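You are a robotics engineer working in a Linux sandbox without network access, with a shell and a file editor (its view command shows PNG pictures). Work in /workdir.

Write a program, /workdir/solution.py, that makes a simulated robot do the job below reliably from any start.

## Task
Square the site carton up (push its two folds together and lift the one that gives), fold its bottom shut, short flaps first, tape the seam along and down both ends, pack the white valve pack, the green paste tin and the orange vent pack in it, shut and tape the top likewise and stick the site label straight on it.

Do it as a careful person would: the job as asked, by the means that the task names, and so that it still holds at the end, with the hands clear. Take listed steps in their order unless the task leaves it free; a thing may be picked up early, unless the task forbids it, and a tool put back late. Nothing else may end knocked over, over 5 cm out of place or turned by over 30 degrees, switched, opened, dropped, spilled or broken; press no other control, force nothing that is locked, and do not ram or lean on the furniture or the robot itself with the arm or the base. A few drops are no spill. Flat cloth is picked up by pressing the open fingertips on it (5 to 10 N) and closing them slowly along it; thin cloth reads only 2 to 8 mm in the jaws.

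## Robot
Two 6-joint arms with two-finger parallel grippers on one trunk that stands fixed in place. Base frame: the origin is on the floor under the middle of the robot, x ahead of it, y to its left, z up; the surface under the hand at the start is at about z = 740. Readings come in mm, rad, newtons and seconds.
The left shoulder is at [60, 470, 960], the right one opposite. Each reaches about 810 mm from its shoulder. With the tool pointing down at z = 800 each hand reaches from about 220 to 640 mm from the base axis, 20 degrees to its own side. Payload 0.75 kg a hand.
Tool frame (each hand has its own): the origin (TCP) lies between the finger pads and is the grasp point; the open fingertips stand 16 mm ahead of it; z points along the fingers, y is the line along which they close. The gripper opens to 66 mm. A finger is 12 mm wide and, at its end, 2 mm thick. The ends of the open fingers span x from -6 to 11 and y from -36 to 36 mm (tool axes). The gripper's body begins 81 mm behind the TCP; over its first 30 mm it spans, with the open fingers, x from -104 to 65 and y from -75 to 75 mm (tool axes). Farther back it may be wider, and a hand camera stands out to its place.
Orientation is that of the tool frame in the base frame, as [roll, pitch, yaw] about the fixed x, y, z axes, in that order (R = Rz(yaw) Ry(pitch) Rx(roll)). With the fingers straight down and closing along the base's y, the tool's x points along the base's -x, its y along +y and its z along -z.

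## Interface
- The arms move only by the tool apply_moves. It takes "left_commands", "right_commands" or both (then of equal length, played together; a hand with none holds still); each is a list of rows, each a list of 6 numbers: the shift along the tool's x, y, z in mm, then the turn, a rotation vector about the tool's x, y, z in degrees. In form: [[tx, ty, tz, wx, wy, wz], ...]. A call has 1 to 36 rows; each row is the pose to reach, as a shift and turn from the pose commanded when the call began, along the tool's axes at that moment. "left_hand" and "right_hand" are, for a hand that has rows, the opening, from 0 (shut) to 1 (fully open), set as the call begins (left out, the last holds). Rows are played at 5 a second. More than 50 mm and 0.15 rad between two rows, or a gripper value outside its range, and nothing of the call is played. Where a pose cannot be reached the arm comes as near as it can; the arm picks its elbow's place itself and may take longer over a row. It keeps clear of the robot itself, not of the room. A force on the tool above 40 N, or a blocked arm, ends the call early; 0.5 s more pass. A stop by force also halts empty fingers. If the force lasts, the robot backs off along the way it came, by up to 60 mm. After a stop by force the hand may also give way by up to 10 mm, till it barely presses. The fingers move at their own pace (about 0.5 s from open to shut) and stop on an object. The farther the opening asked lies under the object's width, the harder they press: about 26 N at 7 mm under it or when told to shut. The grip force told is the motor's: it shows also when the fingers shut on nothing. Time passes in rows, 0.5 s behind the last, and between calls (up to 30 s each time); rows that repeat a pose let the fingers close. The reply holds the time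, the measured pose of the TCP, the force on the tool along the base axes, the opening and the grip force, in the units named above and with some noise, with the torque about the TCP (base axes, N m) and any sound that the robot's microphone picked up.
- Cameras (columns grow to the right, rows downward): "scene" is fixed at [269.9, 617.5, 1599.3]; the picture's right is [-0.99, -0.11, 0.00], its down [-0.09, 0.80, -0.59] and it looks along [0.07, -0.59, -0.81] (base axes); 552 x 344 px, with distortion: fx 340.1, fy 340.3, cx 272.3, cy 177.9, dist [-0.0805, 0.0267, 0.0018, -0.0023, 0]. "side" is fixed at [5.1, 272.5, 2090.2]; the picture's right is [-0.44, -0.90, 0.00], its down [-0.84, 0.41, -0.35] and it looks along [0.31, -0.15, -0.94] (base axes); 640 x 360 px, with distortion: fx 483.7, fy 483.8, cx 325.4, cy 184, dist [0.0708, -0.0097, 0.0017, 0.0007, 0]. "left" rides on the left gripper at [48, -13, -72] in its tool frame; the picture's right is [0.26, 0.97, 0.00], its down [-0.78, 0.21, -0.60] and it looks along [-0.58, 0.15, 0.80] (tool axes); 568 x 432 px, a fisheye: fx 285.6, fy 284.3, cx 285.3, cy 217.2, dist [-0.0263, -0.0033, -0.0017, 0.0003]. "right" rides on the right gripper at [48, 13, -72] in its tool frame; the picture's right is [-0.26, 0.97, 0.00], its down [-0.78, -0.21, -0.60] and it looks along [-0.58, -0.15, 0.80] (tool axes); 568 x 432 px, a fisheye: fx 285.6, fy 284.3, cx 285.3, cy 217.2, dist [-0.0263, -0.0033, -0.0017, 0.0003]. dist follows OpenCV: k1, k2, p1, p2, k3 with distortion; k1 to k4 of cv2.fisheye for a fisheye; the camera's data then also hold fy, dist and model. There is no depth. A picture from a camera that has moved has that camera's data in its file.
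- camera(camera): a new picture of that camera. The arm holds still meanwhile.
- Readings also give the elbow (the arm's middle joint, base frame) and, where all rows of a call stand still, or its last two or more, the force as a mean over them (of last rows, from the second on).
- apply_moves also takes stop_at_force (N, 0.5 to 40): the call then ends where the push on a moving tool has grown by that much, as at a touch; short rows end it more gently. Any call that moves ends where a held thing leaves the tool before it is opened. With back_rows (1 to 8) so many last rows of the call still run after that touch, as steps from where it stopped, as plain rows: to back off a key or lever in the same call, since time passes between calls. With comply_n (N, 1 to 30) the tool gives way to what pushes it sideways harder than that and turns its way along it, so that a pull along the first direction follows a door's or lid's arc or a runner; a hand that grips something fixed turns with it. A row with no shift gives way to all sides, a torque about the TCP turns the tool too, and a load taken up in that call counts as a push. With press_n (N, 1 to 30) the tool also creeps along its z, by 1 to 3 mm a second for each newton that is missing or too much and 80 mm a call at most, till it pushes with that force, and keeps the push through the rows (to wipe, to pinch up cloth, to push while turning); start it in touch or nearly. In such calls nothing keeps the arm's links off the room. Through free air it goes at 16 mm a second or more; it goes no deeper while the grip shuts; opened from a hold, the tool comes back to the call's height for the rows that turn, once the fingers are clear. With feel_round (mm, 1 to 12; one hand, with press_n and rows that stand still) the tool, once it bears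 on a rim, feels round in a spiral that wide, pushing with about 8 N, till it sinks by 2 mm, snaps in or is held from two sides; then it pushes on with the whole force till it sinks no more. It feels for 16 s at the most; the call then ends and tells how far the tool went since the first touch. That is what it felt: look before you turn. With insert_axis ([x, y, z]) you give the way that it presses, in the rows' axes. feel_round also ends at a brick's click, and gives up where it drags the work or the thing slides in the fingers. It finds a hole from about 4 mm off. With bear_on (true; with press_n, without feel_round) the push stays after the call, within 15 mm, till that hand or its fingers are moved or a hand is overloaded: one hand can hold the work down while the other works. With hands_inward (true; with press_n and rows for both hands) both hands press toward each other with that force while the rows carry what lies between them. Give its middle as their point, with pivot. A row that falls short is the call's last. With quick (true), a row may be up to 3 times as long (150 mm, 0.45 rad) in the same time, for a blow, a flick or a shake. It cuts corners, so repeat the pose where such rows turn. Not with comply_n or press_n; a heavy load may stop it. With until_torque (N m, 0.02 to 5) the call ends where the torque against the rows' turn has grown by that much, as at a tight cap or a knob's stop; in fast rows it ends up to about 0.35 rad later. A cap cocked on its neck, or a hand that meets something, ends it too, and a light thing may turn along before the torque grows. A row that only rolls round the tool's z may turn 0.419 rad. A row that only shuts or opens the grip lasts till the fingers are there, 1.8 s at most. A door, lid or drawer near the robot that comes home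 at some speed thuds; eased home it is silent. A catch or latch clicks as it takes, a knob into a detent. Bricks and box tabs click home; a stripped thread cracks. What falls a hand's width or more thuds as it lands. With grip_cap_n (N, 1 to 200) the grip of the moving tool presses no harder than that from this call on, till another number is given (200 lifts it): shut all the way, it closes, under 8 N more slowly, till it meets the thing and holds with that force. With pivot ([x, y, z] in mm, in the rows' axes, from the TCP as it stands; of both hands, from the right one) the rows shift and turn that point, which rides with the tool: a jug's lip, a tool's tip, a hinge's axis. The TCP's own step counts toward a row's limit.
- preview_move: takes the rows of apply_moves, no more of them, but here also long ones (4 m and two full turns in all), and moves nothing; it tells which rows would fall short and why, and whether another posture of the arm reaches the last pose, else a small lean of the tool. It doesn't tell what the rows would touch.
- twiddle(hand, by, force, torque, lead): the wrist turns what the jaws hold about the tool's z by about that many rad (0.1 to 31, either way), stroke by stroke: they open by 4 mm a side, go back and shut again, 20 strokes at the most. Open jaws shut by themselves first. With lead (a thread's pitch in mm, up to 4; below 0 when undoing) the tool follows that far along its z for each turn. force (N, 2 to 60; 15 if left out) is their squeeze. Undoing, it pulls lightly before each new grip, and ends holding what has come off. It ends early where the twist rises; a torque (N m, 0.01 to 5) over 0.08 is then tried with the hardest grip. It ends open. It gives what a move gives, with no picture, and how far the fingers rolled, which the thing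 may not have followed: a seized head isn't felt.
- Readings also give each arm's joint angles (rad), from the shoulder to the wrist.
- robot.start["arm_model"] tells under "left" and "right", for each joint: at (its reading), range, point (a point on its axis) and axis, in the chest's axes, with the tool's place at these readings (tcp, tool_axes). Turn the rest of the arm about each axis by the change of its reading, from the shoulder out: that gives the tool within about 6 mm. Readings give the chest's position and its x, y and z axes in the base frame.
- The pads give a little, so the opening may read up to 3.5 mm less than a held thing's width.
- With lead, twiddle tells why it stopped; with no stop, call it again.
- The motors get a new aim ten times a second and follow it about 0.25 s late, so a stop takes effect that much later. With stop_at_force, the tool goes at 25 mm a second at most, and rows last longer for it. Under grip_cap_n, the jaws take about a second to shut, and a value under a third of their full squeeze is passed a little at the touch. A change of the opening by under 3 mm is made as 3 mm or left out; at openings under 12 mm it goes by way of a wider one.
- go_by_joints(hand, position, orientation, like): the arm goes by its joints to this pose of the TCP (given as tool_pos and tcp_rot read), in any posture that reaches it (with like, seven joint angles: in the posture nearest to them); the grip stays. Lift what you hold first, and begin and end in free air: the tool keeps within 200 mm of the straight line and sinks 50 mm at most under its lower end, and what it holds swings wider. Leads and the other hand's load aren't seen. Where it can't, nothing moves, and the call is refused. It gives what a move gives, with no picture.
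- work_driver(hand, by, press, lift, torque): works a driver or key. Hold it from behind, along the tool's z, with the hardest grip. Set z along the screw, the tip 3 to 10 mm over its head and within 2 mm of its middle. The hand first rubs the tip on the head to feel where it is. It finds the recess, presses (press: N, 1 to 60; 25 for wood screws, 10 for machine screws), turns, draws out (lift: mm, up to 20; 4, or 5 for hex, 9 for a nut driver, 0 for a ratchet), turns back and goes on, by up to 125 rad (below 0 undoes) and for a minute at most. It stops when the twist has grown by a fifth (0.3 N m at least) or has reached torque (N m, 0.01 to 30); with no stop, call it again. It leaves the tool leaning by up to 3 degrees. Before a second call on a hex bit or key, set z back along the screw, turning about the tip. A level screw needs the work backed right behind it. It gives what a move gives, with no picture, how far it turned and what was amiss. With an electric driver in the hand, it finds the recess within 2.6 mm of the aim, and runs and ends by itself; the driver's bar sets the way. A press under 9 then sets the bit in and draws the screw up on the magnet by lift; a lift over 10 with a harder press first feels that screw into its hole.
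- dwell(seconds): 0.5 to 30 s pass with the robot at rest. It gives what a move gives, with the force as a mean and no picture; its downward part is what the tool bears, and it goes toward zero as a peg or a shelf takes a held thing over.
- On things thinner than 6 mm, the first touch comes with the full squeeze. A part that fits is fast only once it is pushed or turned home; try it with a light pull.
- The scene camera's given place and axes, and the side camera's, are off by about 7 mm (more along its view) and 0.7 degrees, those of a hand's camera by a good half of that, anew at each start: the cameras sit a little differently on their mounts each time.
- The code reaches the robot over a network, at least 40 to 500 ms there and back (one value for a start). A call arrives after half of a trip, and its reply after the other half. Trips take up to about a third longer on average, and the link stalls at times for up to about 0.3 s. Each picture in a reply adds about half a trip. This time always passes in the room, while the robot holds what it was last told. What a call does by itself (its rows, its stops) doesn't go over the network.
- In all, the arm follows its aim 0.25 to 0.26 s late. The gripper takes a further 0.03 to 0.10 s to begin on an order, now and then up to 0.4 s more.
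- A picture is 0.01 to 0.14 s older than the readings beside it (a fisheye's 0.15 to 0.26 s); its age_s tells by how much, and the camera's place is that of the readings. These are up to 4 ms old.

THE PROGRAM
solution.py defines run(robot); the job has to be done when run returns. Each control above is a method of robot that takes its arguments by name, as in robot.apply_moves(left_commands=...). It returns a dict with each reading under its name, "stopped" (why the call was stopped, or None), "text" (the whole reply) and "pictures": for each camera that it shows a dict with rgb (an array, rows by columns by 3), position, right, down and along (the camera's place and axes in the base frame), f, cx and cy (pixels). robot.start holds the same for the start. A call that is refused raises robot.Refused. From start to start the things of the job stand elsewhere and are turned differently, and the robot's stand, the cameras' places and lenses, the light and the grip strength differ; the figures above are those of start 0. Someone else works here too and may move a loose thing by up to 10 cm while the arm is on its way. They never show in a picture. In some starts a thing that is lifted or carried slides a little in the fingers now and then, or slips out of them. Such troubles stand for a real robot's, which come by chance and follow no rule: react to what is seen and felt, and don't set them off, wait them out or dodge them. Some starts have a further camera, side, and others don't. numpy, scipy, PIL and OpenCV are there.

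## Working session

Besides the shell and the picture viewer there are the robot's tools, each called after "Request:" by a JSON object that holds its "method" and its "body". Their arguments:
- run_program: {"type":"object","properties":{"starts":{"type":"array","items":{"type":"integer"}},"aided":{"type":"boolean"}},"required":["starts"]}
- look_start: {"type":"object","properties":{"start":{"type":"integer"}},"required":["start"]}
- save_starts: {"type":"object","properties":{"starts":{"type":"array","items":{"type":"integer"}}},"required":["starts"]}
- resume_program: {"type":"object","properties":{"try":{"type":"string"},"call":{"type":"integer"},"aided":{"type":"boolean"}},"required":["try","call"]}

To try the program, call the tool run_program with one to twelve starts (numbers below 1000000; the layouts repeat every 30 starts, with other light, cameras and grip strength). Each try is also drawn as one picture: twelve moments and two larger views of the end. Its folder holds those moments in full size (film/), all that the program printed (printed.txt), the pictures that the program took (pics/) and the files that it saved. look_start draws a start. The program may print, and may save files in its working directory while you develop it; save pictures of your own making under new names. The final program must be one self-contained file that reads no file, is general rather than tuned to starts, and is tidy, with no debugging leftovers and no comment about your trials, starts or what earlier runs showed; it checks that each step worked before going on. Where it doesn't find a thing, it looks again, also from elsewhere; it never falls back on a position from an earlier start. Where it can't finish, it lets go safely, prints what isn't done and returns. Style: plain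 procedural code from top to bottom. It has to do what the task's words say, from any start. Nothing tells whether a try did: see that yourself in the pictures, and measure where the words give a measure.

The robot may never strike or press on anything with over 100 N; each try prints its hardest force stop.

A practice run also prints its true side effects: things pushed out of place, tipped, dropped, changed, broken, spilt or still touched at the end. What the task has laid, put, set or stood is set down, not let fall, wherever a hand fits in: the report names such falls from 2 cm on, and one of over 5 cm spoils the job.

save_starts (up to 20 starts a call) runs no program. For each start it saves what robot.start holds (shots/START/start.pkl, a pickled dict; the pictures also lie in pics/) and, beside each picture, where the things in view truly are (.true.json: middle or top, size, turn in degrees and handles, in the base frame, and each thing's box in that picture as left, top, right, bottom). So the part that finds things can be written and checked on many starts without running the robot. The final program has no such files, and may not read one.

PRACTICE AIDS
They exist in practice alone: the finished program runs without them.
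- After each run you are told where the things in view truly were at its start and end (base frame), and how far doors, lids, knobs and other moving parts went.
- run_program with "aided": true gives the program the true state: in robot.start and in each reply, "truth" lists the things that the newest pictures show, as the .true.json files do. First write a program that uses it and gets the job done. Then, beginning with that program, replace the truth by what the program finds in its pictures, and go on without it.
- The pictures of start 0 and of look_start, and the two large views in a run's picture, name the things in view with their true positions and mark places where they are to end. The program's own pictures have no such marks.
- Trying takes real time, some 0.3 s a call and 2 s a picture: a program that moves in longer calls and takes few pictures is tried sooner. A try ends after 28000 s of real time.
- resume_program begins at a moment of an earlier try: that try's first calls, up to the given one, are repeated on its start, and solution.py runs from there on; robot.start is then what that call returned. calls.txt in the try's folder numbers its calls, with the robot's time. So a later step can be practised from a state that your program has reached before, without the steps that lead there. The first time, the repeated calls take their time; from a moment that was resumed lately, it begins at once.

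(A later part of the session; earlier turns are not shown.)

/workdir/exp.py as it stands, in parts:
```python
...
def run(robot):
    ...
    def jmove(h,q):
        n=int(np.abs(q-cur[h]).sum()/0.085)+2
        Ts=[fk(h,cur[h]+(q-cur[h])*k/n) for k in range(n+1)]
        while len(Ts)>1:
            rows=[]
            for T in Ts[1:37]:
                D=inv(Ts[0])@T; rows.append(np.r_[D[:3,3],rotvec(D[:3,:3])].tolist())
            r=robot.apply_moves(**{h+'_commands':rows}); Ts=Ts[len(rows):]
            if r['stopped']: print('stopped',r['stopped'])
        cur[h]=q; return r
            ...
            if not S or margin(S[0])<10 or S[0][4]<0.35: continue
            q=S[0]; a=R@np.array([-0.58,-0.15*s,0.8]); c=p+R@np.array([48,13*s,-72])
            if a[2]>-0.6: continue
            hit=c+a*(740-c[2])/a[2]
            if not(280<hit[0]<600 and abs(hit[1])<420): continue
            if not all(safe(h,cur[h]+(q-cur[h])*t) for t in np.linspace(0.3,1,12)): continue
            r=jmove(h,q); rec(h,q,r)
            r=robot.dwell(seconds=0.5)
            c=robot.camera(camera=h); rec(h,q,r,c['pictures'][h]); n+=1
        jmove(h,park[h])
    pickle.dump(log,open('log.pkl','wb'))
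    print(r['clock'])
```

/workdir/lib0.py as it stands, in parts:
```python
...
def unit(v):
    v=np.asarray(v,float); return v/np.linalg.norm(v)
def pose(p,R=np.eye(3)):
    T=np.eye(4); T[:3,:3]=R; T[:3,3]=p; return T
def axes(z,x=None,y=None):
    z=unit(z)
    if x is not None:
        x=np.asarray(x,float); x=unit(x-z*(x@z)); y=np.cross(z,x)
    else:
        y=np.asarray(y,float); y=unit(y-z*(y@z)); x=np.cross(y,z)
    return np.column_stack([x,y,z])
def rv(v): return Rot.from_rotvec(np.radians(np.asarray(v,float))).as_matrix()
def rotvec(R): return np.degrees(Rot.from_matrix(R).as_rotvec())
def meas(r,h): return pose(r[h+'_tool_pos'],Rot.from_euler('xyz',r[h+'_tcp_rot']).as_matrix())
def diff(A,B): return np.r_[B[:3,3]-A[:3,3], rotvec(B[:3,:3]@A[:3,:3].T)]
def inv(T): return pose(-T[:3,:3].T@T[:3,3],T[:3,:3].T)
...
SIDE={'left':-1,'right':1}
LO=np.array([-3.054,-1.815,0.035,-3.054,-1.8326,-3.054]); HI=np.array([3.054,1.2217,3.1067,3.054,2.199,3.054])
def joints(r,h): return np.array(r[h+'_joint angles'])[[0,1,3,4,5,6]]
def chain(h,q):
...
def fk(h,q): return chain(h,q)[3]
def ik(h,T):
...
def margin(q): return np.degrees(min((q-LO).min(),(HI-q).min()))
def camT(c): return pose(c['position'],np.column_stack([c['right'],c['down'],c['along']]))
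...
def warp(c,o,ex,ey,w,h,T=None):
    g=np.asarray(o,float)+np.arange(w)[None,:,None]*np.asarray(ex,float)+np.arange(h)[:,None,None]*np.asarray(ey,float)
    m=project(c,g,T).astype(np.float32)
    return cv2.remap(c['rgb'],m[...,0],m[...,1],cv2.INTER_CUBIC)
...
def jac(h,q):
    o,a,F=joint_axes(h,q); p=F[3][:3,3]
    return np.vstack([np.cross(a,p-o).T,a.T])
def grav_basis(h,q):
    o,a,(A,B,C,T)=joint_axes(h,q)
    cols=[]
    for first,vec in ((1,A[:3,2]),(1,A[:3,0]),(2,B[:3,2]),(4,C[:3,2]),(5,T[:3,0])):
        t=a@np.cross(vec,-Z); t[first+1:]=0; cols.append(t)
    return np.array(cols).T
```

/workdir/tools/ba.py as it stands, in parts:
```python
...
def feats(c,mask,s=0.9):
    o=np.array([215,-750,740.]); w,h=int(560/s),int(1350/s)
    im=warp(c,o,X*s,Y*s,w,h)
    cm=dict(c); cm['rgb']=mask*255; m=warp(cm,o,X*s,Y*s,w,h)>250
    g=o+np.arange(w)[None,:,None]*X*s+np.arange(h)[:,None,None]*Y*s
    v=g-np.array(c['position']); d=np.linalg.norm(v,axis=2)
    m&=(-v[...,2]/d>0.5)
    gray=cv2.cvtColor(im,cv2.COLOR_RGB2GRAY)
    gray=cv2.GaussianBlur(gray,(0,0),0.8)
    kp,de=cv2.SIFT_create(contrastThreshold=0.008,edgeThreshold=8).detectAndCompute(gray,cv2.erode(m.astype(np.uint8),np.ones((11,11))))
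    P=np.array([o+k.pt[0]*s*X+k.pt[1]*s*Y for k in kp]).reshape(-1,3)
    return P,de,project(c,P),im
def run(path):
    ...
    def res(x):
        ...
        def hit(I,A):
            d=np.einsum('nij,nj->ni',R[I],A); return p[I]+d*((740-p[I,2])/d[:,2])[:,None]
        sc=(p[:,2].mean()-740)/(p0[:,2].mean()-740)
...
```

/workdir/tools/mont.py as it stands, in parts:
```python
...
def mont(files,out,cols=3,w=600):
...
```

View /workdir/view/a.png

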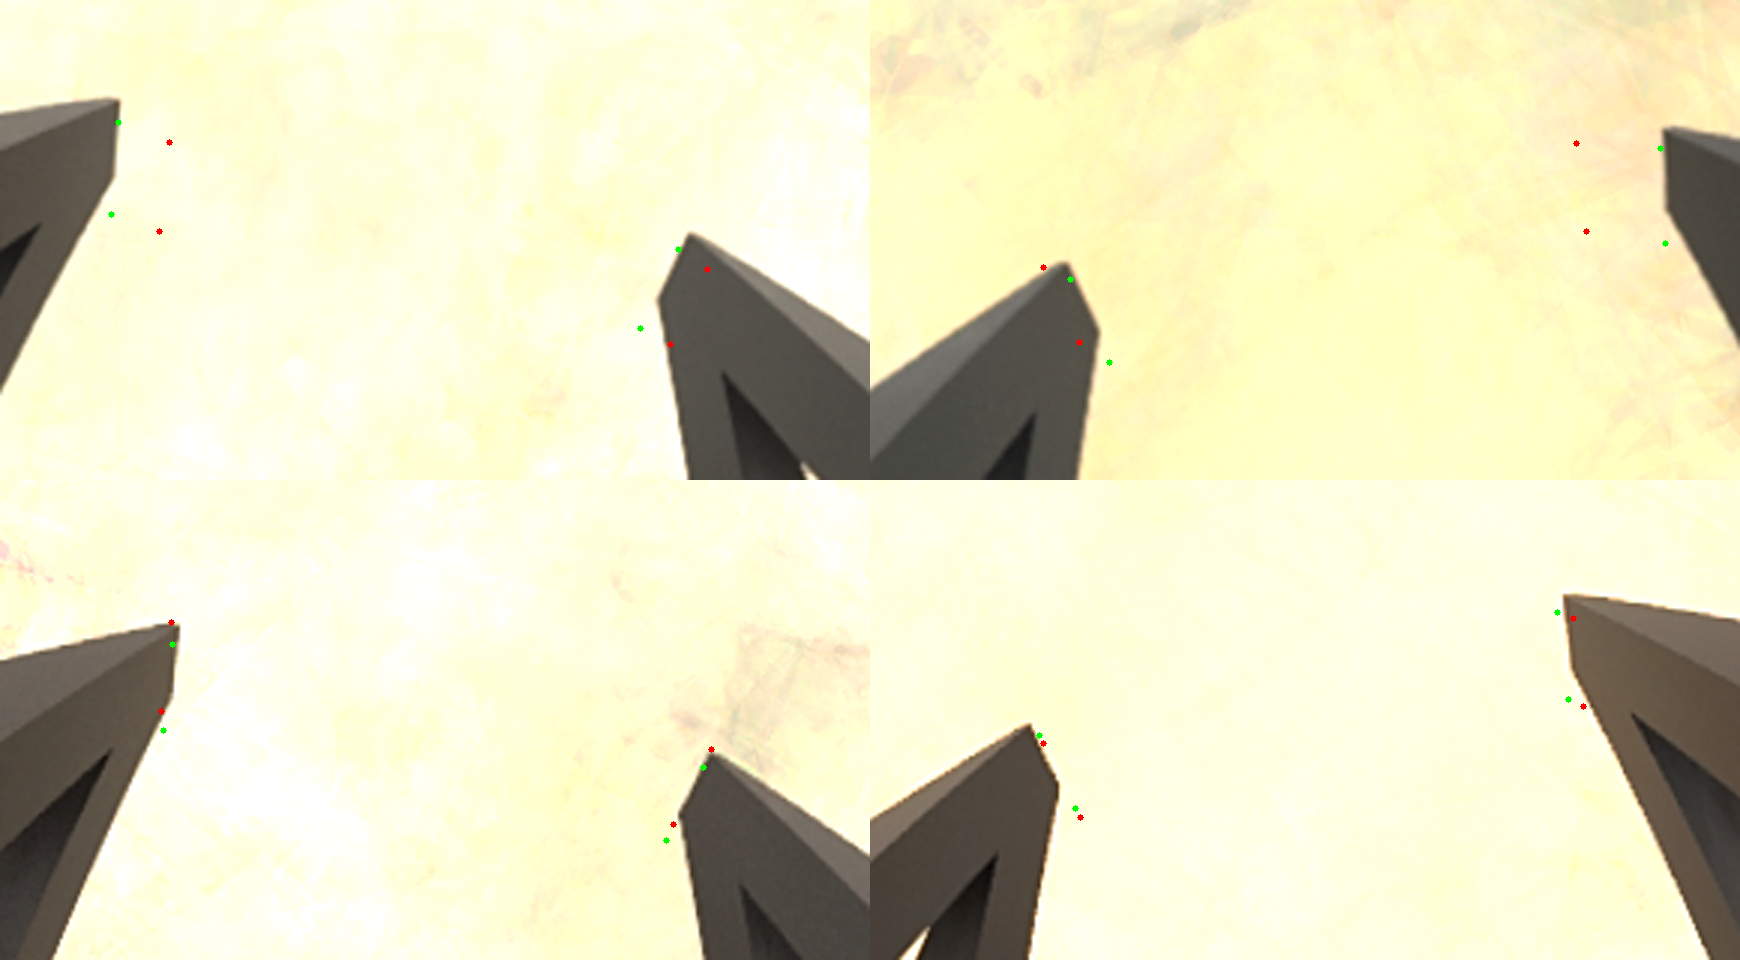

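```bash
cd /workdir; cat > tools/design.py <<'E'
import sys; sys.path.insert(0,'/workdir')
from lib0 import *
rng=np.random.default_rng(1)
d=pickle.load(open('shots/0/start.pkl','rb'))
MO={h:inv(meas(d,h))@camT(d['pictures'][h]) for h in SIDE}
def safe(h,q):
    T=fk(h,q); P=np.array([[0,0,16],[-104,75,-81],[-104,-75,-81],[65,75,-81],[65,-75,-81],[-104,0,-140],[0,0,-200]])@T[:3,:3].T+T[:3,3]
    return P[:,2].min()>868 and P[:,0].max()<570 and P[:,0].min()>170 and P[:,1].max()<-40
def cam(h,q,p): return fk(h,q+np.radians(p[:6]))@pose(p[6:9],rv(p[9:]))@MO[h]
def J(h,q):
    C=cam(h,q,np.zeros(12)); A=np.zeros((6,28)); k=0 if h=='left' else 12
    for i in range(12):
        p=np.zeros(12); p[i]=1e-3; A[:,k+i]=diff(C,cam(h,q,p))/1e-3
    r=C[:3,3]-[400,0,740]
    A[:3,24]=X; A[:3,25]=Y; A[:3,26]=np.cross(Z,r)*np.pi/180; A[5,26]=1; A[:3,27]=r/100
    return A/np.array([1,1,.8,.2,.2,.15])[:,None]
cands=[]
while len(cands)<1500:
    p=[rng.uniform(260,540),rng.uniform(-620,-80),rng.uniform(885,1010)]
    R=rv([rng.uniform(-55,55),rng.uniform(-55,55),0])@rv([0,0,rng.uniform(-180,180)])@axes(-Z,x=-X)
    S=ik('right',pose(p,R))
    if not S or margin(S[0])<12 or S[0][4]<0.35 or abs(S[0][5])>2.3 or not safe('right',S[0]): continue
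    C=fk('right',S[0])@MO['right']; a=C[:3,2]
    if a[2]>-0.8: continue
    a=unit(a-0.25*C[:3,1]); hit=C[:3,3]+a*(740-C[2,3])/a[2]
    if not(380<hit[0]<560 and -600<hit[1]<0): continue
    cands.append((S[0],hit,sum(j.T@j for j in(J('left',S[0]),J('right',S[0])))))
tests=[]
for h,k in(('left',0),('right',12)):
    for p,z in(([380,-50,780],[.3,.4,-1]),([400,-250,760],[0,0,-1]),([380,0,850],[.3,.8,-.5]),([400,-100,900],[1,0,-.1])):
        q=ik('right',pose(p,axes(z,x=[-1,0,-.5])))[0]; A=np.zeros((3,28)); A[:,k:k+6]=jac(h,q)[:3]*np.pi/180; tests.append(A)
tests=np.vstack(tests)
P0=np.diag(1/np.array(([2]*6+[4,4,4,.4,.4,.4])*2+[100,100,20,10.])**2)
def cost(ix):
    C=np.linalg.inv(P0+sum(cands[i][2] for i in ix)); e=np.sqrt(np.trace(tests@C@tests.T)/8)
    ys=np.sort([cands[i][1][1] for i in ix])
    return e+0.004*np.abs(ys-np.linspace(-560,-40,len(ix))).mean(),e
ix=list(rng.choice(len(cands),7))
for it in range(4):
    for k in range(7):
        ix[k]=min(range(len(cands)),key=lambda i:cost(ix[:k]+[i]+ix[k+1:])[0])
    print(cost(ix))
import itertools
def okpath(a,b): return all(safe('right',a+(b-a)*t) for t in np.linspace(0,1,10))
D={(i,j):np.abs(cands[i][0]-cands[j][0]).sum()+(0 if okpath(cands[i][0],cands[j][0]) else 50) for i in ix for j in ix}
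best=min(itertools.permutations(ix),key=lambda o:sum(D[a,b] for a,b in zip(o,o[1:]))+0.004*sum(abs(cands[a][1][1]-cands[b][1][1]) for a,b in zip(o,o[1:])))
print([round(D[a,b],1) for a,b in zip(best,best[1:])])
for i in best: print(np.round(np.degrees(cands[i][0])).astype(int).tolist(),fk('right',cands[i][0])[:3,3],cands[i][1])
E
OMP_NUM_THREADS=1 python3 tools/design.py; python3 - <<'E'
import sys; sys.path.insert(0,'/workdir')
from lib0 import *
import glob
out=[]
for s in range(30):
    d=pickle.load(open(f'/workdir/shots/{s}/start.pkl','rb')); c=d['pictures']['side']
    im=warp(c,[900,550,740],-Y*4.3,-X*4.3,330,185)[:,:,::-1].copy()
    for x in (200,300,400): cv2.line(im,(0,int((900-x)/4.3)),(330,int((900-x)/4.3)),(0,255,255),1)
    cv2.line(im,(int(550/4.3),0),(int(550/4.3),185),(0,255,255),1); cv2.putText(im,str(s),(2,14),0,.5,(0,255,0),2); out.append(im)
cv2.imwrite('/workdir/view/a.png',np.vstack([np.hstack(out[i:i+5]) for i in range(0,30,5)]))
E
```

```text
(np.float64(1.1406589306062234), np.float64(1.08091254234603))
(np.float64(1.0952951518420873), np.float64(1.066640693576671))
(np.float64(1.0928076428822295), np.float64(1.0611008826421011))
(np.float64(1.0808145400301734), np.float64(1.0618801742223911))
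[np.float64(6.3), np.float64(5.6), np.float64(1.8), np.float64(8.4), np.float64(3.4), np.float64(3.0)]
[34, 29, 74, 34, 82, 42] [ 399.  -112.2  962. ] [380.9 -43.1 740. ]
[36, -32, 154, -66, 50, -48] [ 322.3 -453.7  965.4] [ 512.9 -473.7  740. ]
[47, 46, 59, -35, 83, -120] [ 506.2 -157.9  889.1] [ 526.4 -216.4  740. ]
[66, 25, 86, -48, 99, -111] [ 350.2 -174.2  986.3] [ 429.2 -379.5  740. ]
[-57, -23, 141, 54, 66, 8] [ 307.1 -575.4  985.9] [ 503.6 -573.2  740. ]
[-26, 10, 110, 61, 65, 99] [ 488.4 -501.6  978.7] [ 547.7 -299.5  740. ]
[53, 7, 100, 4, 60, 83] [ 308.5 -118.1  971.6] [ 383.6 -120.8  740. ]
```

View /workdir/view/a.png

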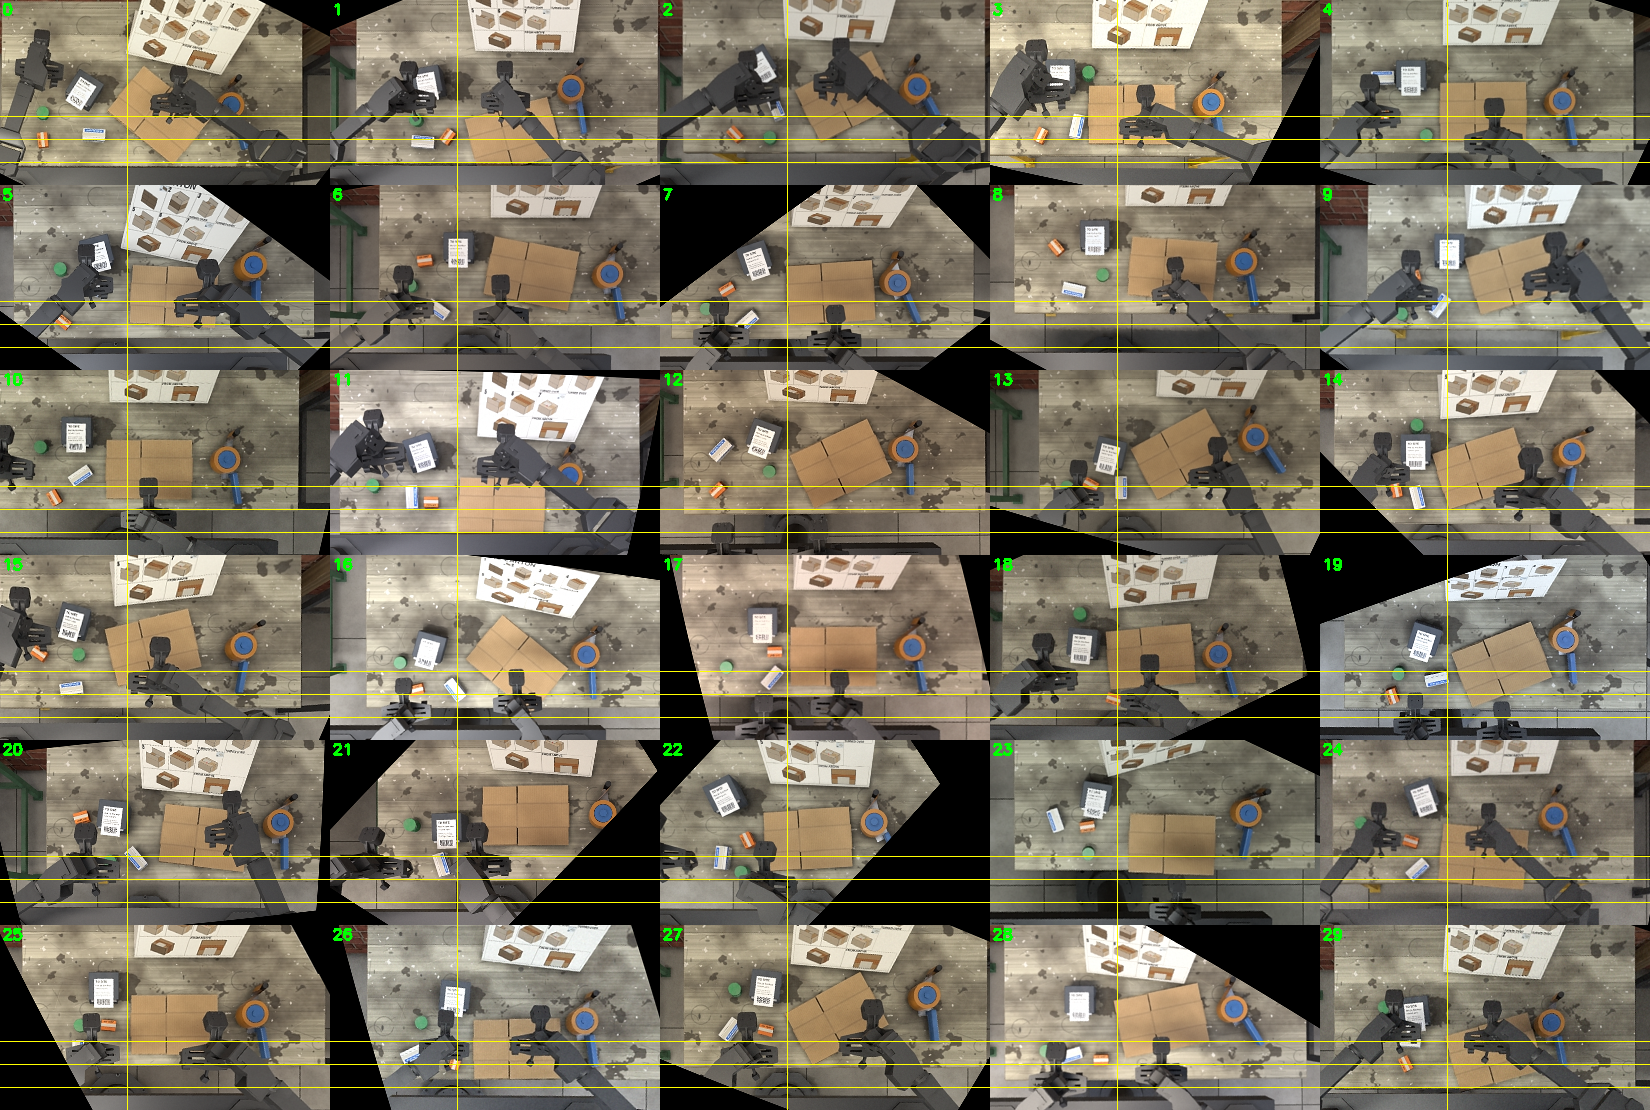

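```bash
cd /workdir; python3 - <<'E'
from lib0 import *
np.set_printoptions(precision=2)
for run in ('006_start4','006_start25'):
  L=pickle.load(open(f'runs/{run}/log.pkl','rb'))
  for h in SIDE:
    E=[e for e in L if e['h']==h and e['pic'] is None]
    qc=np.array([e['qc'] for e in E]); q=np.array([e['q'] for e in E]); d=np.degrees(q-qc)
    sg=np.clip(np.diff(np.vstack([[-0.2,-0.2,1.7,0,1.6,0.],qc]),axis=0)/0.02,-1,1)
    tau=np.array([grav_basis(h,x)@[5.9,1.0,3.3,0.65,-0.1] for x in q])
    s=''
    for j in range(6):
        A=np.c_[tau[:,j],sg[:,j]]
        c=np.linalg.lstsq(A,d[:,j],rcond=None)[0]
        s+=' j%d %s r%.2f'%(j,c,(d[:,j]-A@c).std())
    print(s)
    if h=='right':
        print(np.c_[tau[:,2],sg[:,2],d[:,2],np.degrees(q[:,2])][np.argsort(tau[:,2]+10*sg[:,2])].T)
E
```

```text
 j0 [ 0.   -0.18] r0.14 j1 [ 0.17 -0.71] r0.16 j2 [ 0.14 -0.4 ] r0.21 j3 [ 0.82 -0.19] r0.15 j4 [ 0.47 -0.26] r0.17 j5 [ 1.1  -0.24] r0.20
 j0 [ 0.   -0.15] r0.13 j1 [ 0.17 -0.71] r0.22 j2 [ 0.1  -0.45] r0.21 j3 [ 0.8  -0.17] r0.13 j4 [ 0.55 -0.2 ] r0.17 j5 [ 2.02 -0.18] r0.19
[[  2.74   2.8    2.85   2.86   2.89   2.94   2.99   3.01   3.03   3.27   3.34   3.37   3.4    2.55   2.65   2.73   2.77   2.83   2.96   2.96   3.02   3.12   3.14   3.15   3.17   3.28]
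 [ -1.    -1.    -1.    -1.    -1.    -1.    -1.    -1.    -1.    -1.    -1.    -1.    -1.     1.     1.     1.     1.     1.     1.     1.     1.     1.     1.     1.     1.     1.  ]
 [  0.82   0.73   0.51   0.86   0.55   0.88   0.7    0.61   1.16   1.05   0.91   0.35   0.69  -0.4   -0.31  -0.15  -0.06  -0.2   -0.36  -0.3   -0.15   0.27  -0.33   0.2   -0.3    0.11]
 [126.8   95.51 119.    61.42  94.48  82.39 117.91 107.37  57.58  55.81  39.88  34.09  86.57 121.58 103.19 131.32  85.2  113.5  116.83 109.21 109.89 104.51 140.6   73.4  125.08 127.31]]
 j0 [ 0.   -0.12] r0.09 j1 [ 0.15 -0.77] r0.25 j2 [ 0.14 -0.52] r0.44 j3 [ 0.86 -0.16] r0.11 j4 [ 0.22 -0.22] r0.21 j5 [ 0.12 -0.21] r0.19
 j0 [ 0.   -0.14] r0.09 j1 [ 0.17 -0.75] r0.25 j2 [ 0.13 -0.52] r0.31 j3 [ 0.69 -0.19] r0.21 j4 [ 0.5  -0.25] r0.19 j5 [ 0.36 -0.19] r0.29
[[  2.74   2.91   2.92   2.94   2.96   3.03   3.09   3.14   3.2    3.25   3.3    3.32   2.56   2.58   2.81   2.9    3.05   3.11   3.12   3.14   3.14   3.18   3.19   3.24   3.26   3.41]
 [ -1.    -1.    -1.    -1.    -1.    -1.    -1.    -1.    -1.    -1.    -1.    -1.     1.     1.     1.     1.     1.     1.     1.     1.     1.     1.     1.     1.     1.     1.  ]
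 [  0.56   0.58   1.07   0.47   1.04   0.88   0.7    2.13   0.83   0.73   0.81   1.07  -0.25  -0.14  -0.    -0.58  -0.22  -0.1   -0.28  -0.27  -0.1   -0.03  -0.24   0.26  -0.07   0.05]
 [ 92.48  79.3   68.7   95.    73.63  97.57  75.4   31.91  96.03  84.8   81.42  78.5   86.52  87.89 129.32  97.12 111.73  80.9  107.03 108.   121.98  92.07  99.52 115.62 106.8  125.08]]
```

```bash
cd /workdir; python3 - <<'E'
from lib0 import *
np.set_printoptions(precision=2)
for run in ('006_start4','006_start25'):
  L=pickle.load(open(f'runs/{run}/log.pkl','rb'))
  for h in SIDE:
    E=[e for e in L if e['h']==h and e['pic'] is not None]
    qc=np.array([e['qc'] for e in E]); q=np.array([ik(h,e['T'])[0] for e in E]); d=np.degrees(q-qc)
    tau=np.array([grav_basis(h,x)@[5.9,1.0,3.3,0.65,-0.1] for x in q])
    W=np.array([jac(h,x).T@np.r_[np.array(e['F'])/1000,e['M']] for x,e in zip(q,E)])
    s=''
    for j in range(6):
        A=np.c_[tau[:,j],W[:,j]]
        c=np.linalg.lstsq(A,d[:,j],rcond=None)[0]
        s+=' j%d %s r%.2f'%(j,c,(d[:,j]-A@c).std())
        if j==2: rr=d[:,j]-A@c
    print(s); print('  W',W.std(0)); print('  ',rr)
E
```

```text
 j0 [0.   0.12] r0.20 j1 [ 0.11 -0.01] r0.65 j2 [0.15 0.14] r0.26 j3 [1.34 0.09] r0.18 j4 [ 1.14 -0.01] r0.26 j5 [3.14 2.64] r0.22
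  W [0.62 0.69 2.39 0.29 1.74 0.05]
   [-0.37 -0.27 -0.5   0.52  0.42  0.17  0.06 -0.31  0.41 -0.11 -0.02  0.05 -0.17  0.09  0.1   0.12 -0.22  0.18 -0.16 -0.12 -0.22  0.05 -0.36  0.4  -0.07  0.14]
 j0 [0.   0.06] r0.17 j1 [ 0.14 -0.42] r0.62 j2 [0.13 0.18] r0.22 j3 [1.25 0.04] r0.17 j4 [ 0.75 -0.06] r0.19 j5 [1.73 2.01] r0.22
  W [0.78 0.51 2.34 0.26 1.57 0.04]
   [ 0.12 -0.4  -0.06  0.01 -0.15  0.74  0.06  0.02  0.03 -0.15 -0.02 -0.07  0.03  0.2  -0.26  0.02 -0.12  0.36 -0.2  -0.01 -0.24  0.08 -0.18  0.08 -0.11  0.19]
 j0 [ 0.   -0.05] r0.12 j1 [ 0.14 -0.29] r0.77 j2 [0.2  0.26] r0.45 j3 [ 1.24 -0.03] r0.16 j4 [ 0.6 -0.1] r0.29 j5 [0.34 4.08] r0.22
  W [0.7  0.56 2.15 0.24 1.61 0.04]
   [-0.63  0.17 -0.13 -0.06  0.07 -0.05  1.6   0.9  -0.34 -0.2  -0.33 -0.21 -0.03 -0.19 -0.18  0.05  0.14 -0.22 -0.56 -0.19 -0.35 -0.04  0.23  0.33  0.24 -0.45]
 j0 [0.   0.01] r0.17 j1 [ 0.18 -0.15] r0.72 j2 [0.15 0.22] r0.25 j3 [1.08 0.06] r0.33 j4 [ 0.43 -0.12] r0.23 j5 [0.72 4.05] r0.28
  W [0.73 0.59 2.26 0.29 1.49 0.06]
   [ 0.15 -0.01  0.41  0.24 -0.29 -0.14 -0.06 -0.31  0.01 -0.26  0.13 -0.23 -0.23 -0.15 -0.63  0.63  0.16  0.13  0.14 -0.11  0.07  0.18  0.02  0.03  0.08 -0.06]
```

```bash
cd /workdir; mkdir -p src state; cat > src/a_core.py <<'E'
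import numpy as np
import cv2
from scipy.optimize import least_squares
from scipy.spatial.transform import Rotation

X, Y, Z = np.eye(3)
BENCH = 740.0
SIDE = {"left": -1, "right": 1}
S = {}  # what the program knows: readings, calibration, the things on the bench


class Trouble(Exception):
    """A step did not work and cannot be made good."""


# ---------------------------------------------------------------- geometry

def unit(v):
    v = np.asarray(v, float)
    return v / np.linalg.norm(v)


def pose(p, R=None):
    T = np.eye(4)
    T[:3, 3] = p
    if R is not None:
        T[:3, :3] = R
    return T


def inv(T):
    return pose(-T[:3, :3].T @ T[:3, 3], T[:3, :3].T)


def at(T, points):
    return np.asarray(points, float) @ T[:3, :3].T + T[:3, 3]


def turn(degrees):
    return Rotation.from_rotvec(np.radians(np.asarray(degrees, float))).as_matrix()


def angles(R):
    return np.degrees(Rotation.from_matrix(R).as_rotvec())


def rot_z(a):
    c, s = np.cos(a), np.sin(a)
    return np.array([[c, -s, 0], [s, c, 0], [0, 0, 1.0]])


def rot_y(a):
    c, s = np.cos(a), np.sin(a)
    return np.array([[c, 0, s], [0, 1.0, 0], [-s, 0, c]])


def sind(a):
    return np.sin(np.radians(a))


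def cosd(a):
    return np.cos(np.radians(a))


def wrap(a, period=360.0):
    return (a + period / 2) % period - period / 2


def placed(x, y, yaw, z=BENCH):
    return pose([x, y, z], rot_z(np.radians(yaw)))


def yaw_of(T):
    return np.degrees(np.arctan2(T[1, 0], T[0, 0]))


def axes(z, x=None, y=None):
    """The orientation that points along z, with its x (or y) as near to the given one as can be."""
    z = unit(z)
    if x is None:
        x = np.cross(y, z)
    x = unit(x - z * np.dot(x, z))
    return np.column_stack([x, np.cross(z, x), z])


def shifted(T, d):
    return pose(T[:3, 3] + d, T[:3, :3])


def turned(T, point, degrees):
    R = turn(degrees)
    return pose(point + R @ (T[:3, 3] - point), R @ T[:3, :3])


def gap(A, B):
    """Shift (mm) and turn (degrees) from pose A to pose B, in base axes."""
    return np.r_[B[:3, 3] - A[:3, 3], angles(B[:3, :3] @ A[:3, :3].T)]


def between(A, B, t):
    d = gap(A, B) * t
    return pose(A[:3, 3] + d[:3], turn(d[3:]) @ A[:3, :3])


# ---------------------------------------------------------------- the arms

LOW = np.array([-3.054, -1.815, 0.035, -3.054, 0.0, -3.054])
HIGH = np.array([3.054, 1.2217, 3.1067, 3.054, 2.199, 3.054])
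SOFTNESS = np.radians([0.8, 0.165, 0.13, 0.8, 0.48, 0.9])  # per N m
FRICTION = np.radians([0.13, 0.66, 0.42, 0.16, 0.2, 0.17])
PARKED = np.radians([-12.0, -14.0, 98.0, 0.0, 92.0, 0.0])


def links(hand, q):
    """Frames of the upper arm, the forearm, the wrist and the tool."""
    s = SIDE[hand]
    upper = pose([60, -470 * s, 960], rot_z(s * q[0]) @ rot_y(q[1]))
    fore = upper @ pose([60, 0, 300], rot_y(q[2]))
    wrist = fore @ pose([0, 0, 300], rot_z(s * q[3]) @ rot_y(q[4]))
    return upper, fore, wrist, wrist @ pose([0, 0, 200], rot_z(s * q[5]))


def forward(hand, q):
    return links(hand, q)[3]


def inverse(hand, T):
    """Joint angles for a tool pose, with the wrist bent forward; None where the arm is too short."""
    s = SIDE[hand]
    w = T[:3, 3] - 200 * T[:3, 2] - [60, -470 * s, 960]
    out, upper = np.hypot(w[0], w[1]), np.hypot(60, 300)
    c = (w @ w - upper ** 2 - 300 ** 2) / (600 * upper)
    if abs(c) > 1:
        return None
    bend, crank = np.arccos(c), np.arctan2(60, 300)
    waist = np.arctan2(w[1], w[0])
    shoulder = np.arctan2(out, w[2]) - np.arctan2(300 * np.sin(bend), upper + 300 * np.cos(bend)) - crank
    M = (rot_z(waist) @ rot_y(shoulder + bend + crank)).T @ T[:3, :3]
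    return np.array([s * waist, shoulder, bend + crank, s * np.arctan2(M[1, 2], M[0, 2]),
                     np.arccos(np.clip(M[2, 2], -1, 1)), s * np.arctan2(M[2, 1], -M[2, 0])])


def leeway(q):
    """Degrees left to the nearest joint limit, the stretched elbow or the stretched wrist."""
    if q is None:
        return -90.0
    return np.degrees(min((q - LOW).min(), (HIGH - q).min(), (q[2] - 0.4) / 2))


def sag(hand, q):
    """How far the joints give under the arm's weight and its load."""
    s = SIDE[hand]
    upper, fore, wrist, tool = links(hand, q)
    axis = np.array([s * Z, upper[:3, 1], fore[:3, 1], s * fore[:3, 2], wrist[:3, 1], s * wrist[:3, 2]])
    lever = np.zeros((6, 3))
    lever[:2] += 5.9 * upper[:3, 2] + upper[:3, 0]
    lever[:3] += 3.3 * fore[:3, 2]
    lever += 0.65 * wrist[:3, 2] - 0.1 * tool[:3, 0]
    weight, centre = S["load"][hand]
    origin = np.array([upper[:3, 3]] * 2 + [fore[:3, 3]] + [wrist[:3, 3]] * 3)
    lever += weight * (at(tool, centre) - origin) / 1000
    return SOFTNESS * (np.cross(lever, -Z) * axis).sum(1)


def read_pose(reply, hand):
    return pose(reply[hand + "_tool_pos"], Rotation.from_euler("xyz", reply[hand + "_tcp_rot"]).as_matrix())


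def joints(hand):
    """The true joint angles, from the last reading."""
    return S["read"][hand] + S["offset"][hand]


def tool(hand):
    return forward(hand, joints(hand))


def opening(hand):
    return S["reply"][hand + "_grip_width"]


def force(hand):
    return np.array(S["reply"][hand + "_force"], float)


def take_readings(reply):
    S["reply"] = {k: v for k, v in reply.items() if k != "pictures"}
    for hand in SIDE:
        told = np.array(reply[hand + "_joint angles"])[[0, 1, 3, 4, 5, 6]]
        fine = inverse(hand, read_pose(reply, hand))
        S["read"][hand] = fine if fine is not None and np.abs(fine - told).max() < 0.02 else told


def trust_reading(hand):
    """In free air the reading shows where the motors are aimed."""
    q = S["read"][hand]
    S["command"][hand] = forward(hand, q - sag(hand, q) + FRICTION * S["drag"][hand])
    S["aim"][hand] = joints(hand)


def commands(hand, path):
    """Motor poses that bring the true tool along a path of joint angles, against sag and friction."""
    out, before, drag = [], S["aim"][hand], S["drag"][hand]
    for q in path:
        drag = np.clip(drag + (q - before) / 0.002, -1, 1)
        before = q
        out.append((forward(hand, q - S["offset"][hand] - sag(hand, q) + FRICTION * drag), drag, q))
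    return out


def play(paths, grip=None, touching=(), **options):
    """Play joint paths of equal length, a row a point. Returns why they were stopped, or None."""
    steps = {hand: commands(hand, path) for hand, path in paths.items()}
    first = {hand: S["command"][hand] for hand in paths}
    rows = {hand: [] for hand in paths}
    for k in range(len(next(iter(steps.values())))):
        hops = [gap(first[hand], steps[hand][k][0]) for hand in paths]
        parts = int(max(max(np.linalg.norm(d[:3]) / 48, np.linalg.norm(d[3:]) / 8.3) for d in hops)) + 1
        for hand in paths:
            T, drag, q = steps[hand][k]
            rows[hand] += [(between(first[hand], T, (i + 1) / parts), drag, q) for i in range(parts)]
            first[hand] = T
    total = len(rows[hand])
    size = -(-total // -(-total // 36))
    for k in range(0, total, size):
        call = dict(options)
        for hand in paths:
            moves = [inv(S["command"][hand]) @ T for T, _, _ in rows[hand][k:k + size]]
            call[hand + "_commands"] = [np.r_[M[:3, 3], angles(M[:3, :3])].round(3).tolist() for M in moves]
            if grip and hand in grip and k == 0:
                call[hand + "_hand"] = float(np.clip(grip[hand] / 66, 0, 1))
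        reply = S["robot"].apply_moves(**call)
        take_readings(reply)
        for hand in paths:
            S["command"][hand], S["drag"][hand], S["aim"][hand] = rows[hand][k:k + size][-1]
            if reply["stopped"] or hand not in touching:
                trust_reading(hand)
        if reply["stopped"]:
            return reply["stopped"]
    return None


def paced(paths, speed):
    """Resample joint paths of equal length to rows at a tool speed (mm/s), easing in and out."""
    cost = 0
    for hand, path in paths.items():
        tools = [forward(hand, q) for q in path]
        hops = np.array([gap(a, b) for a, b in zip(tools, tools[1:])])
        cost = np.maximum(cost, np.maximum.reduce([
            np.linalg.norm(hops[:, :3], axis=1), 5.0 * np.linalg.norm(hops[:, 3:], axis=1),
            170 * np.abs(np.diff(path, axis=0)).max(1)]))
    way = np.r_[0, np.cumsum(cost + 1e-6)]
    count = int(way[-1] / (speed / 5)) + 1
    pace = np.minimum(1.0, 0.4 * np.minimum(np.arange(1, count + 3), np.arange(count + 2, 0, -1)))
    if way[-1] < 8:
        pace = np.ones(1)
    marks = np.cumsum(pace) / pace.sum() * way[-1]
    return {hand: np.column_stack([np.interp(marks, way, column) for column in np.array(path).T])
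            for hand, path in paths.items()}


def solved(hand, poses):
    path = [inverse(hand, T) for T in poses]
    if any(leeway(q) < 0 for q in path):
        raise Trouble(f"the {hand} arm cannot reach along its way")
    return np.array(path)


def follow(ways, speed=150, **options):
    """Lead the tools through lists of poses of equal length, in straight lines."""
    paths = {}
    for hand, way in ways.items():
        way = [forward(hand, S["aim"][hand])] + list(way)
        parts = max(1, 12 // (len(way) - 1))
        paths[hand] = solved(hand, way[:1] + [between(a, b, (i + 1) / parts)
                                              for a, b in zip(way, way[1:]) for i in range(parts)])
    return play(paced(paths, speed), **options)


def swing(goals, speed=200, **options):
    """Go to joint angles on a straight line of the joints."""
    return play(paced({hand: np.linspace(S["aim"][hand], q, 16) for hand, q in goals.items()}, speed), **options)


def settle(goals, within=1.5):
    """Take out what the soft joints have left over at poses in free air."""
    for _ in range(3):
        off = {hand: T for hand, T in goals.items() if np.linalg.norm(gap(tool(hand), T)[:3]) > within}
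        if not off:
            return
        play({hand: solved(hand, [T]) for hand, T in off.items()})


def set_grip(hand, width, rows=3, **options):
    """Work the fingers while the arm stands still."""
    reply = S["robot"].apply_moves(**{hand + "_commands": [[0.0] * 6] * rows,
                                      hand + "_hand": float(np.clip(width / 66, 0, 1))}, **options)
    take_readings(reply)
    return opening(hand)


def begin(robot):
    S.update(robot=robot, read={}, command={}, aim={}, mount={}, told_mount={}, fixed={})
    for name in ("offset", "drag"):
        S[name] = {hand: np.zeros(6) for hand in SIDE}
    S["load"] = {hand: (0.0, np.zeros(3)) for hand in SIDE}
    take_readings(robot.start)
    for hand in SIDE:
        S["mount"][hand] = S["told_mount"][hand] = (
            inv(read_pose(robot.start, hand)) @ told_place(robot.start["pictures"][hand]))
        trust_reading(hand)


# ---------------------------------------------------------------- the cameras

def told_place(picture):
    u, _, v = np.linalg.svd(np.column_stack([picture["right"], picture["down"], picture["along"]]))
    return pose(picture["position"], u @ v)


def place_of(view):
    """Where the camera of a picture truly was."""
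    name = view["name"]
    if name in SIDE:
        return forward(name, view["read"] + S["offset"][name]) @ S["mount"][name]
    return S["fixed"].get(name, told_place(view))


def look(name):
    """A new picture, with its camera's true place."""
    if name in SIDE:
        take_readings(S["robot"].dwell(seconds=0.5))
    view = dict(S["robot"].camera(camera=name)["pictures"][name], name=name)
    if name in SIDE:
        q = inverse(name, told_place(view) @ inv(S["told_mount"][name]))
        view["read"] = q if q is not None and np.abs(q - S["read"][name]).max() < 0.03 else S["read"][name]
    view["place"] = place_of(view)
    return view


def project(view, points):
    """Pixels of points in the base frame."""
    points = np.asarray(points, float)
    x, y, z = at(inv(view["place"]), points.reshape(-1, 3)).T
    k = view["dist"]
    if view["model"] == "fisheye":
        r = np.hypot(x, y) + 1e-9
        t = np.arctan2(r, z)
        t2 = np.minimum(t * t, 2.5)
        g = t * (1 + t2 * (k[0] + t2 * (k[1] + t2 * (k[2] + t2 * k[3])))) / r
        u, v = x * g, y * g
    else:
        x, y = x / np.maximum(z, 1.0), y / np.maximum(z, 1.0)
        r2 = np.minimum(x * x + y * y, 1.5)
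        g = 1 + r2 * (k[0] + r2 * (k[1] + r2 * k[4]))
        u = x * g + 2 * k[2] * x * y + k[3] * (r2 + 2 * x * x)
        v = y * g + 2 * k[3] * x * y + k[2] * (r2 + 2 * y * y)
    pixels = np.stack([u * view["f"] + view["cx"], v * view["fy"] + view["cy"]], -1)
    return pixels.reshape(points.shape[:-1] + (2,))


def in_picture(view, pixels, rim=4):
    rows, columns = view["rgb"].shape[:2]
    u, v = pixels[..., 0], pixels[..., 1]
    inside = (u > rim) & (v > rim) & (u < columns - 1 - rim) & (v < rows - 1 - rim)
    if view["model"] == "fisheye":
        inside &= np.hypot(u - view["cx"], v - view["cy"]) < 0.98 * view["f"] - rim
    return inside


def grid(corner, right, down, columns, rows):
    return (np.asarray(corner, float) + np.arange(columns)[None, :, None] * np.asarray(right, float)
            + np.arange(rows)[:, None, None] * np.asarray(down, float))


def sampled(view, points, image=None):
    """What a picture shows at an array (rows, columns, 3) of points, and which of them are in it."""
    pixels = project(view, points).astype(np.float32)
    image = view["rgb"] if image is None else image
    return cv2.remap(image, pixels[..., 0], pixels[..., 1], cv2.INTER_LINEAR), in_picture(view, pixels)


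# ---------------------------------------------------------------- calibration

SURVEY = np.radians([[-26, 10, 110, 61, 65, 99], [53, 7, 100, 4, 60, 83], [34, 29, 74, 34, 82, 42],
                     [47, 46, 59, -35, 83, -120], [66, 25, 86, -48, 99, -111], [36, -32, 154, -66, 50, -48],
                     [-57, -23, 141, 54, 66, 8]])


def bench_marks(view):
    """Marks in the grain of the bench: their places on it, their looks and their rays in the camera."""
    eye = view["place"][:3, 3]
    points = grid([230, eye[1] - 450, BENCH], X, Y, 620, 900)
    flat, inside = sampled(view, points)
    inside &= np.linalg.norm(points - eye, axis=2) < 1.9 * (eye[2] - BENCH)
    grey = cv2.GaussianBlur(cv2.cvtColor(flat, cv2.COLOR_RGB2GRAY), (0, 0), 0.8)
    sift = cv2.SIFT_create(contrastThreshold=0.008, edgeThreshold=8)
    found = sift.detect(grey, cv2.erode(inside.astype(np.uint8), np.ones((9, 9))))
    found = sorted({k.pt: k for k in found}.values(), key=lambda k: -k.response)[:1500]
    if len(found) < 12:
        return None
    for k in found:
        k.angle = 0
    found, looks = sift.compute(grey, found)
    places = points[0, 0] + np.array([[*k.pt, 0] for k in found])
    return places, looks, at(inv(view["place"]), places)


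def shared_marks(a, b, reach):
    """Rays to the marks that two pictures have in common."""
    unlike = (a[1] ** 2).sum(1)[:, None] + (b[1] ** 2).sum(1) - 2 * a[1] @ b[1].T
    unlike[np.hypot(a[0][:, :1] - b[0][:, 0], a[0][:, 1:2] - b[0][:, 1]) > reach] = 1e9
    partner, best = unlike.argmin(1), np.partition(unlike, 1, axis=1)
    i = np.flatnonzero((best[:, 0] < 0.7 * best[:, 1]) & (best[:, 0] < 260 ** 2)
                       & (unlike.argmin(0)[partner] == np.arange(len(partner))))
    if len(i) < 12:
        return None
    _, fits = cv2.findHomography(a[0][i, :2], b[0][partner[i], :2], cv2.RANSAC, 1.5)
    if fits is None or fits.sum() < 12:
        return None
    i = i[fits.ravel() > 0]
    return a[2][i], b[2][partner[i]]


def calibrate(views):
    """Find the joints' offsets and the hand cameras' mounts that make all pictures of the bench agree."""
    spread = np.tile([2, 1, 1, 2, 2, 2, 4, 4, 4, 0.4, 0.4, 0.4], 2)

    def adopt(errors):
        for hand, e in zip(SIDE, errors.reshape(2, 12)):
            S["offset"][hand] = np.radians(e[:6])
            S["mount"][hand] = shifted(pose(np.zeros(3), turn(e[9:])) @ S["told_mount"][hand], e[6:9])
        for view in views:
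            view["place"] = place_of(view)

    def mismatch(errors):
        adopt(errors)
        places = np.array([view["place"] for view in views])
        hits, ranges = [], 0
        for index, ray in ((first, rays_a), (second, rays_b)):
            way = np.einsum("nij,nj->ni", places[index, :3, :3], ray)
            way *= ((BENCH - places[index, 2, 3]) / way[:, 2])[:, None]
            hits.append(places[index, :2, 3] + way[:, :2])
            ranges = ranges + np.linalg.norm(way, axis=1)
        return (hits[0] - hits[1]) * (600 / ranges)[:, None]

    errors = np.zeros(24)
    for reach, scales in ((110, (30, 10, 4, 2, 1)), (6, (1, 0.7, 0.7))):
        marks = [bench_marks(view) for view in views]
        pairs = [(i, j, shared_marks(marks[i], marks[j], reach))
                 for i in range(len(views)) for j in range(i) if marks[i] and marks[j]]
        pairs = [p for p in pairs if p[2]]
        if sum(views[i]["name"] != views[j]["name"] for i, j, _ in pairs) < 2 or len(pairs) < len(views):
            return False
        first, second = (np.concatenate([[p[k]] * len(p[2][0]) for p in pairs]) for k in (0, 1))
        rays_a, rays_b = (np.vstack([p[2][k] for p in pairs]) for k in (0, 1))
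        share = np.concatenate([[min(1.0, 30 / len(p[2][0]))] * len(p[2][0]) for p in pairs])
        for scale in scales:
            for _ in range(2):
                miss = mismatch(errors)
                weight = np.repeat(share / (scale ** 2 + (miss ** 2).sum(1)), 2)
                slope = np.column_stack([(mismatch(errors + d) - miss).ravel() * 1e3 for d in np.eye(24) / 1e3])
                errors = errors - np.linalg.solve(slope.T @ (slope * weight[:, None]) + np.diag(spread ** -2.0),
                                                  slope.T @ (miss.ravel() * weight) + errors / spread ** 2)
        left_over = np.median(np.linalg.norm(mismatch(errors), axis=1))
    for hand in SIDE:
        S["aim"][hand] = joints(hand)
    S["fit"] = (len(pairs), len(first), left_over, errors)
    return left_over < 1.5


def survey():
    """Look the bench over with both hand cameras and calibrate the arms on what they saw."""
    views = []
    swing({hand: PARKED for hand in SIDE})
    for extra in (0.0, 0.12):
        for hand in SIDE:
            for q in SURVEY:
                swing({hand: q - [extra, 0, extra / 2, 0, 0, 2 * extra]})
                views.append(look(hand))
            swing({hand: PARKED})
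        if calibrate(views):
            return views
    raise Trouble("the arms could not be calibrated on the bench")
E
cat > dev.py <<'E'
"""development harness: loads src/*.py into one namespace, logs calls, saves checkpoints for resume"""
import glob, pickle, os, json, sys, time
for _f in sorted(glob.glob('/workdir/src/*.py')):
    exec(compile(open(_f).read(), _f, 'exec'), globals())
np.set_printoptions(precision=1, suppress=True, linewidth=200)
class Counted:
    def __init__(s, robot, n=0): s.r = robot; s.n = n; s.start = robot.start; s.Refused = robot.Refused; s.truth = {}; s.note(robot.start); s.log=[]
    def note(s, r):
        for t in r.get('truth') or []: s.truth[t['name']] = dict(t, call=s.n)
    def __getattr__(s, k):
        f = getattr(s.r, k)
        def g(**kw):
            s.n += 1; r = f(**kw); s.note(r); s.fresh = r.get('truth')
            if r.get('stopped'): print('  [call', s.n, 'stopped:', r['stopped'], ']')
            extra = [l for l in r.get('text', '').split('\n') if l and not l.startswith(('clock', 'left_', 'right_', 'chest', 'taken', 'left joints', 'right joints'))]
            if extra: print('  [call', s.n, extra, ']')
            return r
        return g
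def checkpoint(name, **more):
    r = S['robot']; d = {k: v for k, v in S.items() if k != 'robot'}; d.update(more)
    tr = os.path.basename(os.getcwd())
    pickle.dump((d, r.n, r.truth, tr), open(f'/workdir/state/{name}.pkl', 'wb'))
    print('CHECKPOINT', name, 'try', tr, 'call', r.n)
def restore(robot, name):
    d, n, truth, tr = pickle.load(open(f'/workdir/state/{name}.pkl', 'rb'))
    S.update(d); S['robot'] = Counted(robot, n); S['robot'].truth = {**truth, **S['robot'].truth}
def offline(name):
    d, n, truth, tr = pickle.load(open(f'/workdir/state/{name}.pkl', 'rb')); S.update(d); return truth
def startno(): return int(os.getcwd().split('start')[-1].split('_')[0])
SHOTS = []
def snap(name, label=''):
    v = look(name); im = v['rgb'][:, :, ::-1].copy()
    if name in SIDE: im = cv2.rotate(im, cv2.ROTATE_180)
    cv2.putText(im, f"{S['robot'].n} {label}", (3, 14), 0, 0.5, (0, 255, 255), 1); SHOTS.append(im); return v
def sheet(cols=3, w=560, out='/workdir/view/a.png'):
    sys.path.insert(0, '/workdir/tools'); from mont import mont
    if SHOTS: mont(SHOTS, out, cols, w)
def tru(name): return S['robot'].truth[name]
def carton_truth():
    s = ''
    for t in S['robot'].fresh or []:
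        n = t['name']
        if n == 'site carton': s += f" C{t['centre']} y{t['yaw']} t{t['tilt']}"
        elif n.startswith('site carton') and 'now' in t: s += ' ' + ''.join(w[0] if w != 'back' else 'k' for w in n.split()[2:4]) + f"={t['now']:.0f}"
    return s
def show(h, label=''):
    print(label, h[0].upper(), tool(h)[:3, 3], 'F', force(h), 'w', opening(h), 'lag', (tool(h)[:3, 3] - forward(h, S['aim'][h])[:3, 3]))
E
cat > solution.py <<'E'
import sys; sys.path.insert(0,'/workdir')
from dev import *
def run(robot):
    begin(Counted(robot))
    t=time.time(); views=survey(); print(S['fit'][:3],S['reply']['clock'],time.time()-t); print(S['fit'][3])
    fixed=[look(n) for n in robot.start['pictures'] if n not in SIDE]
    take_readings(S['robot'].dwell(seconds=0.5))
    checkpoint(f'cal{startno()}',views=views,fixedviews=fixed)
E
```

```text
(no output)
```

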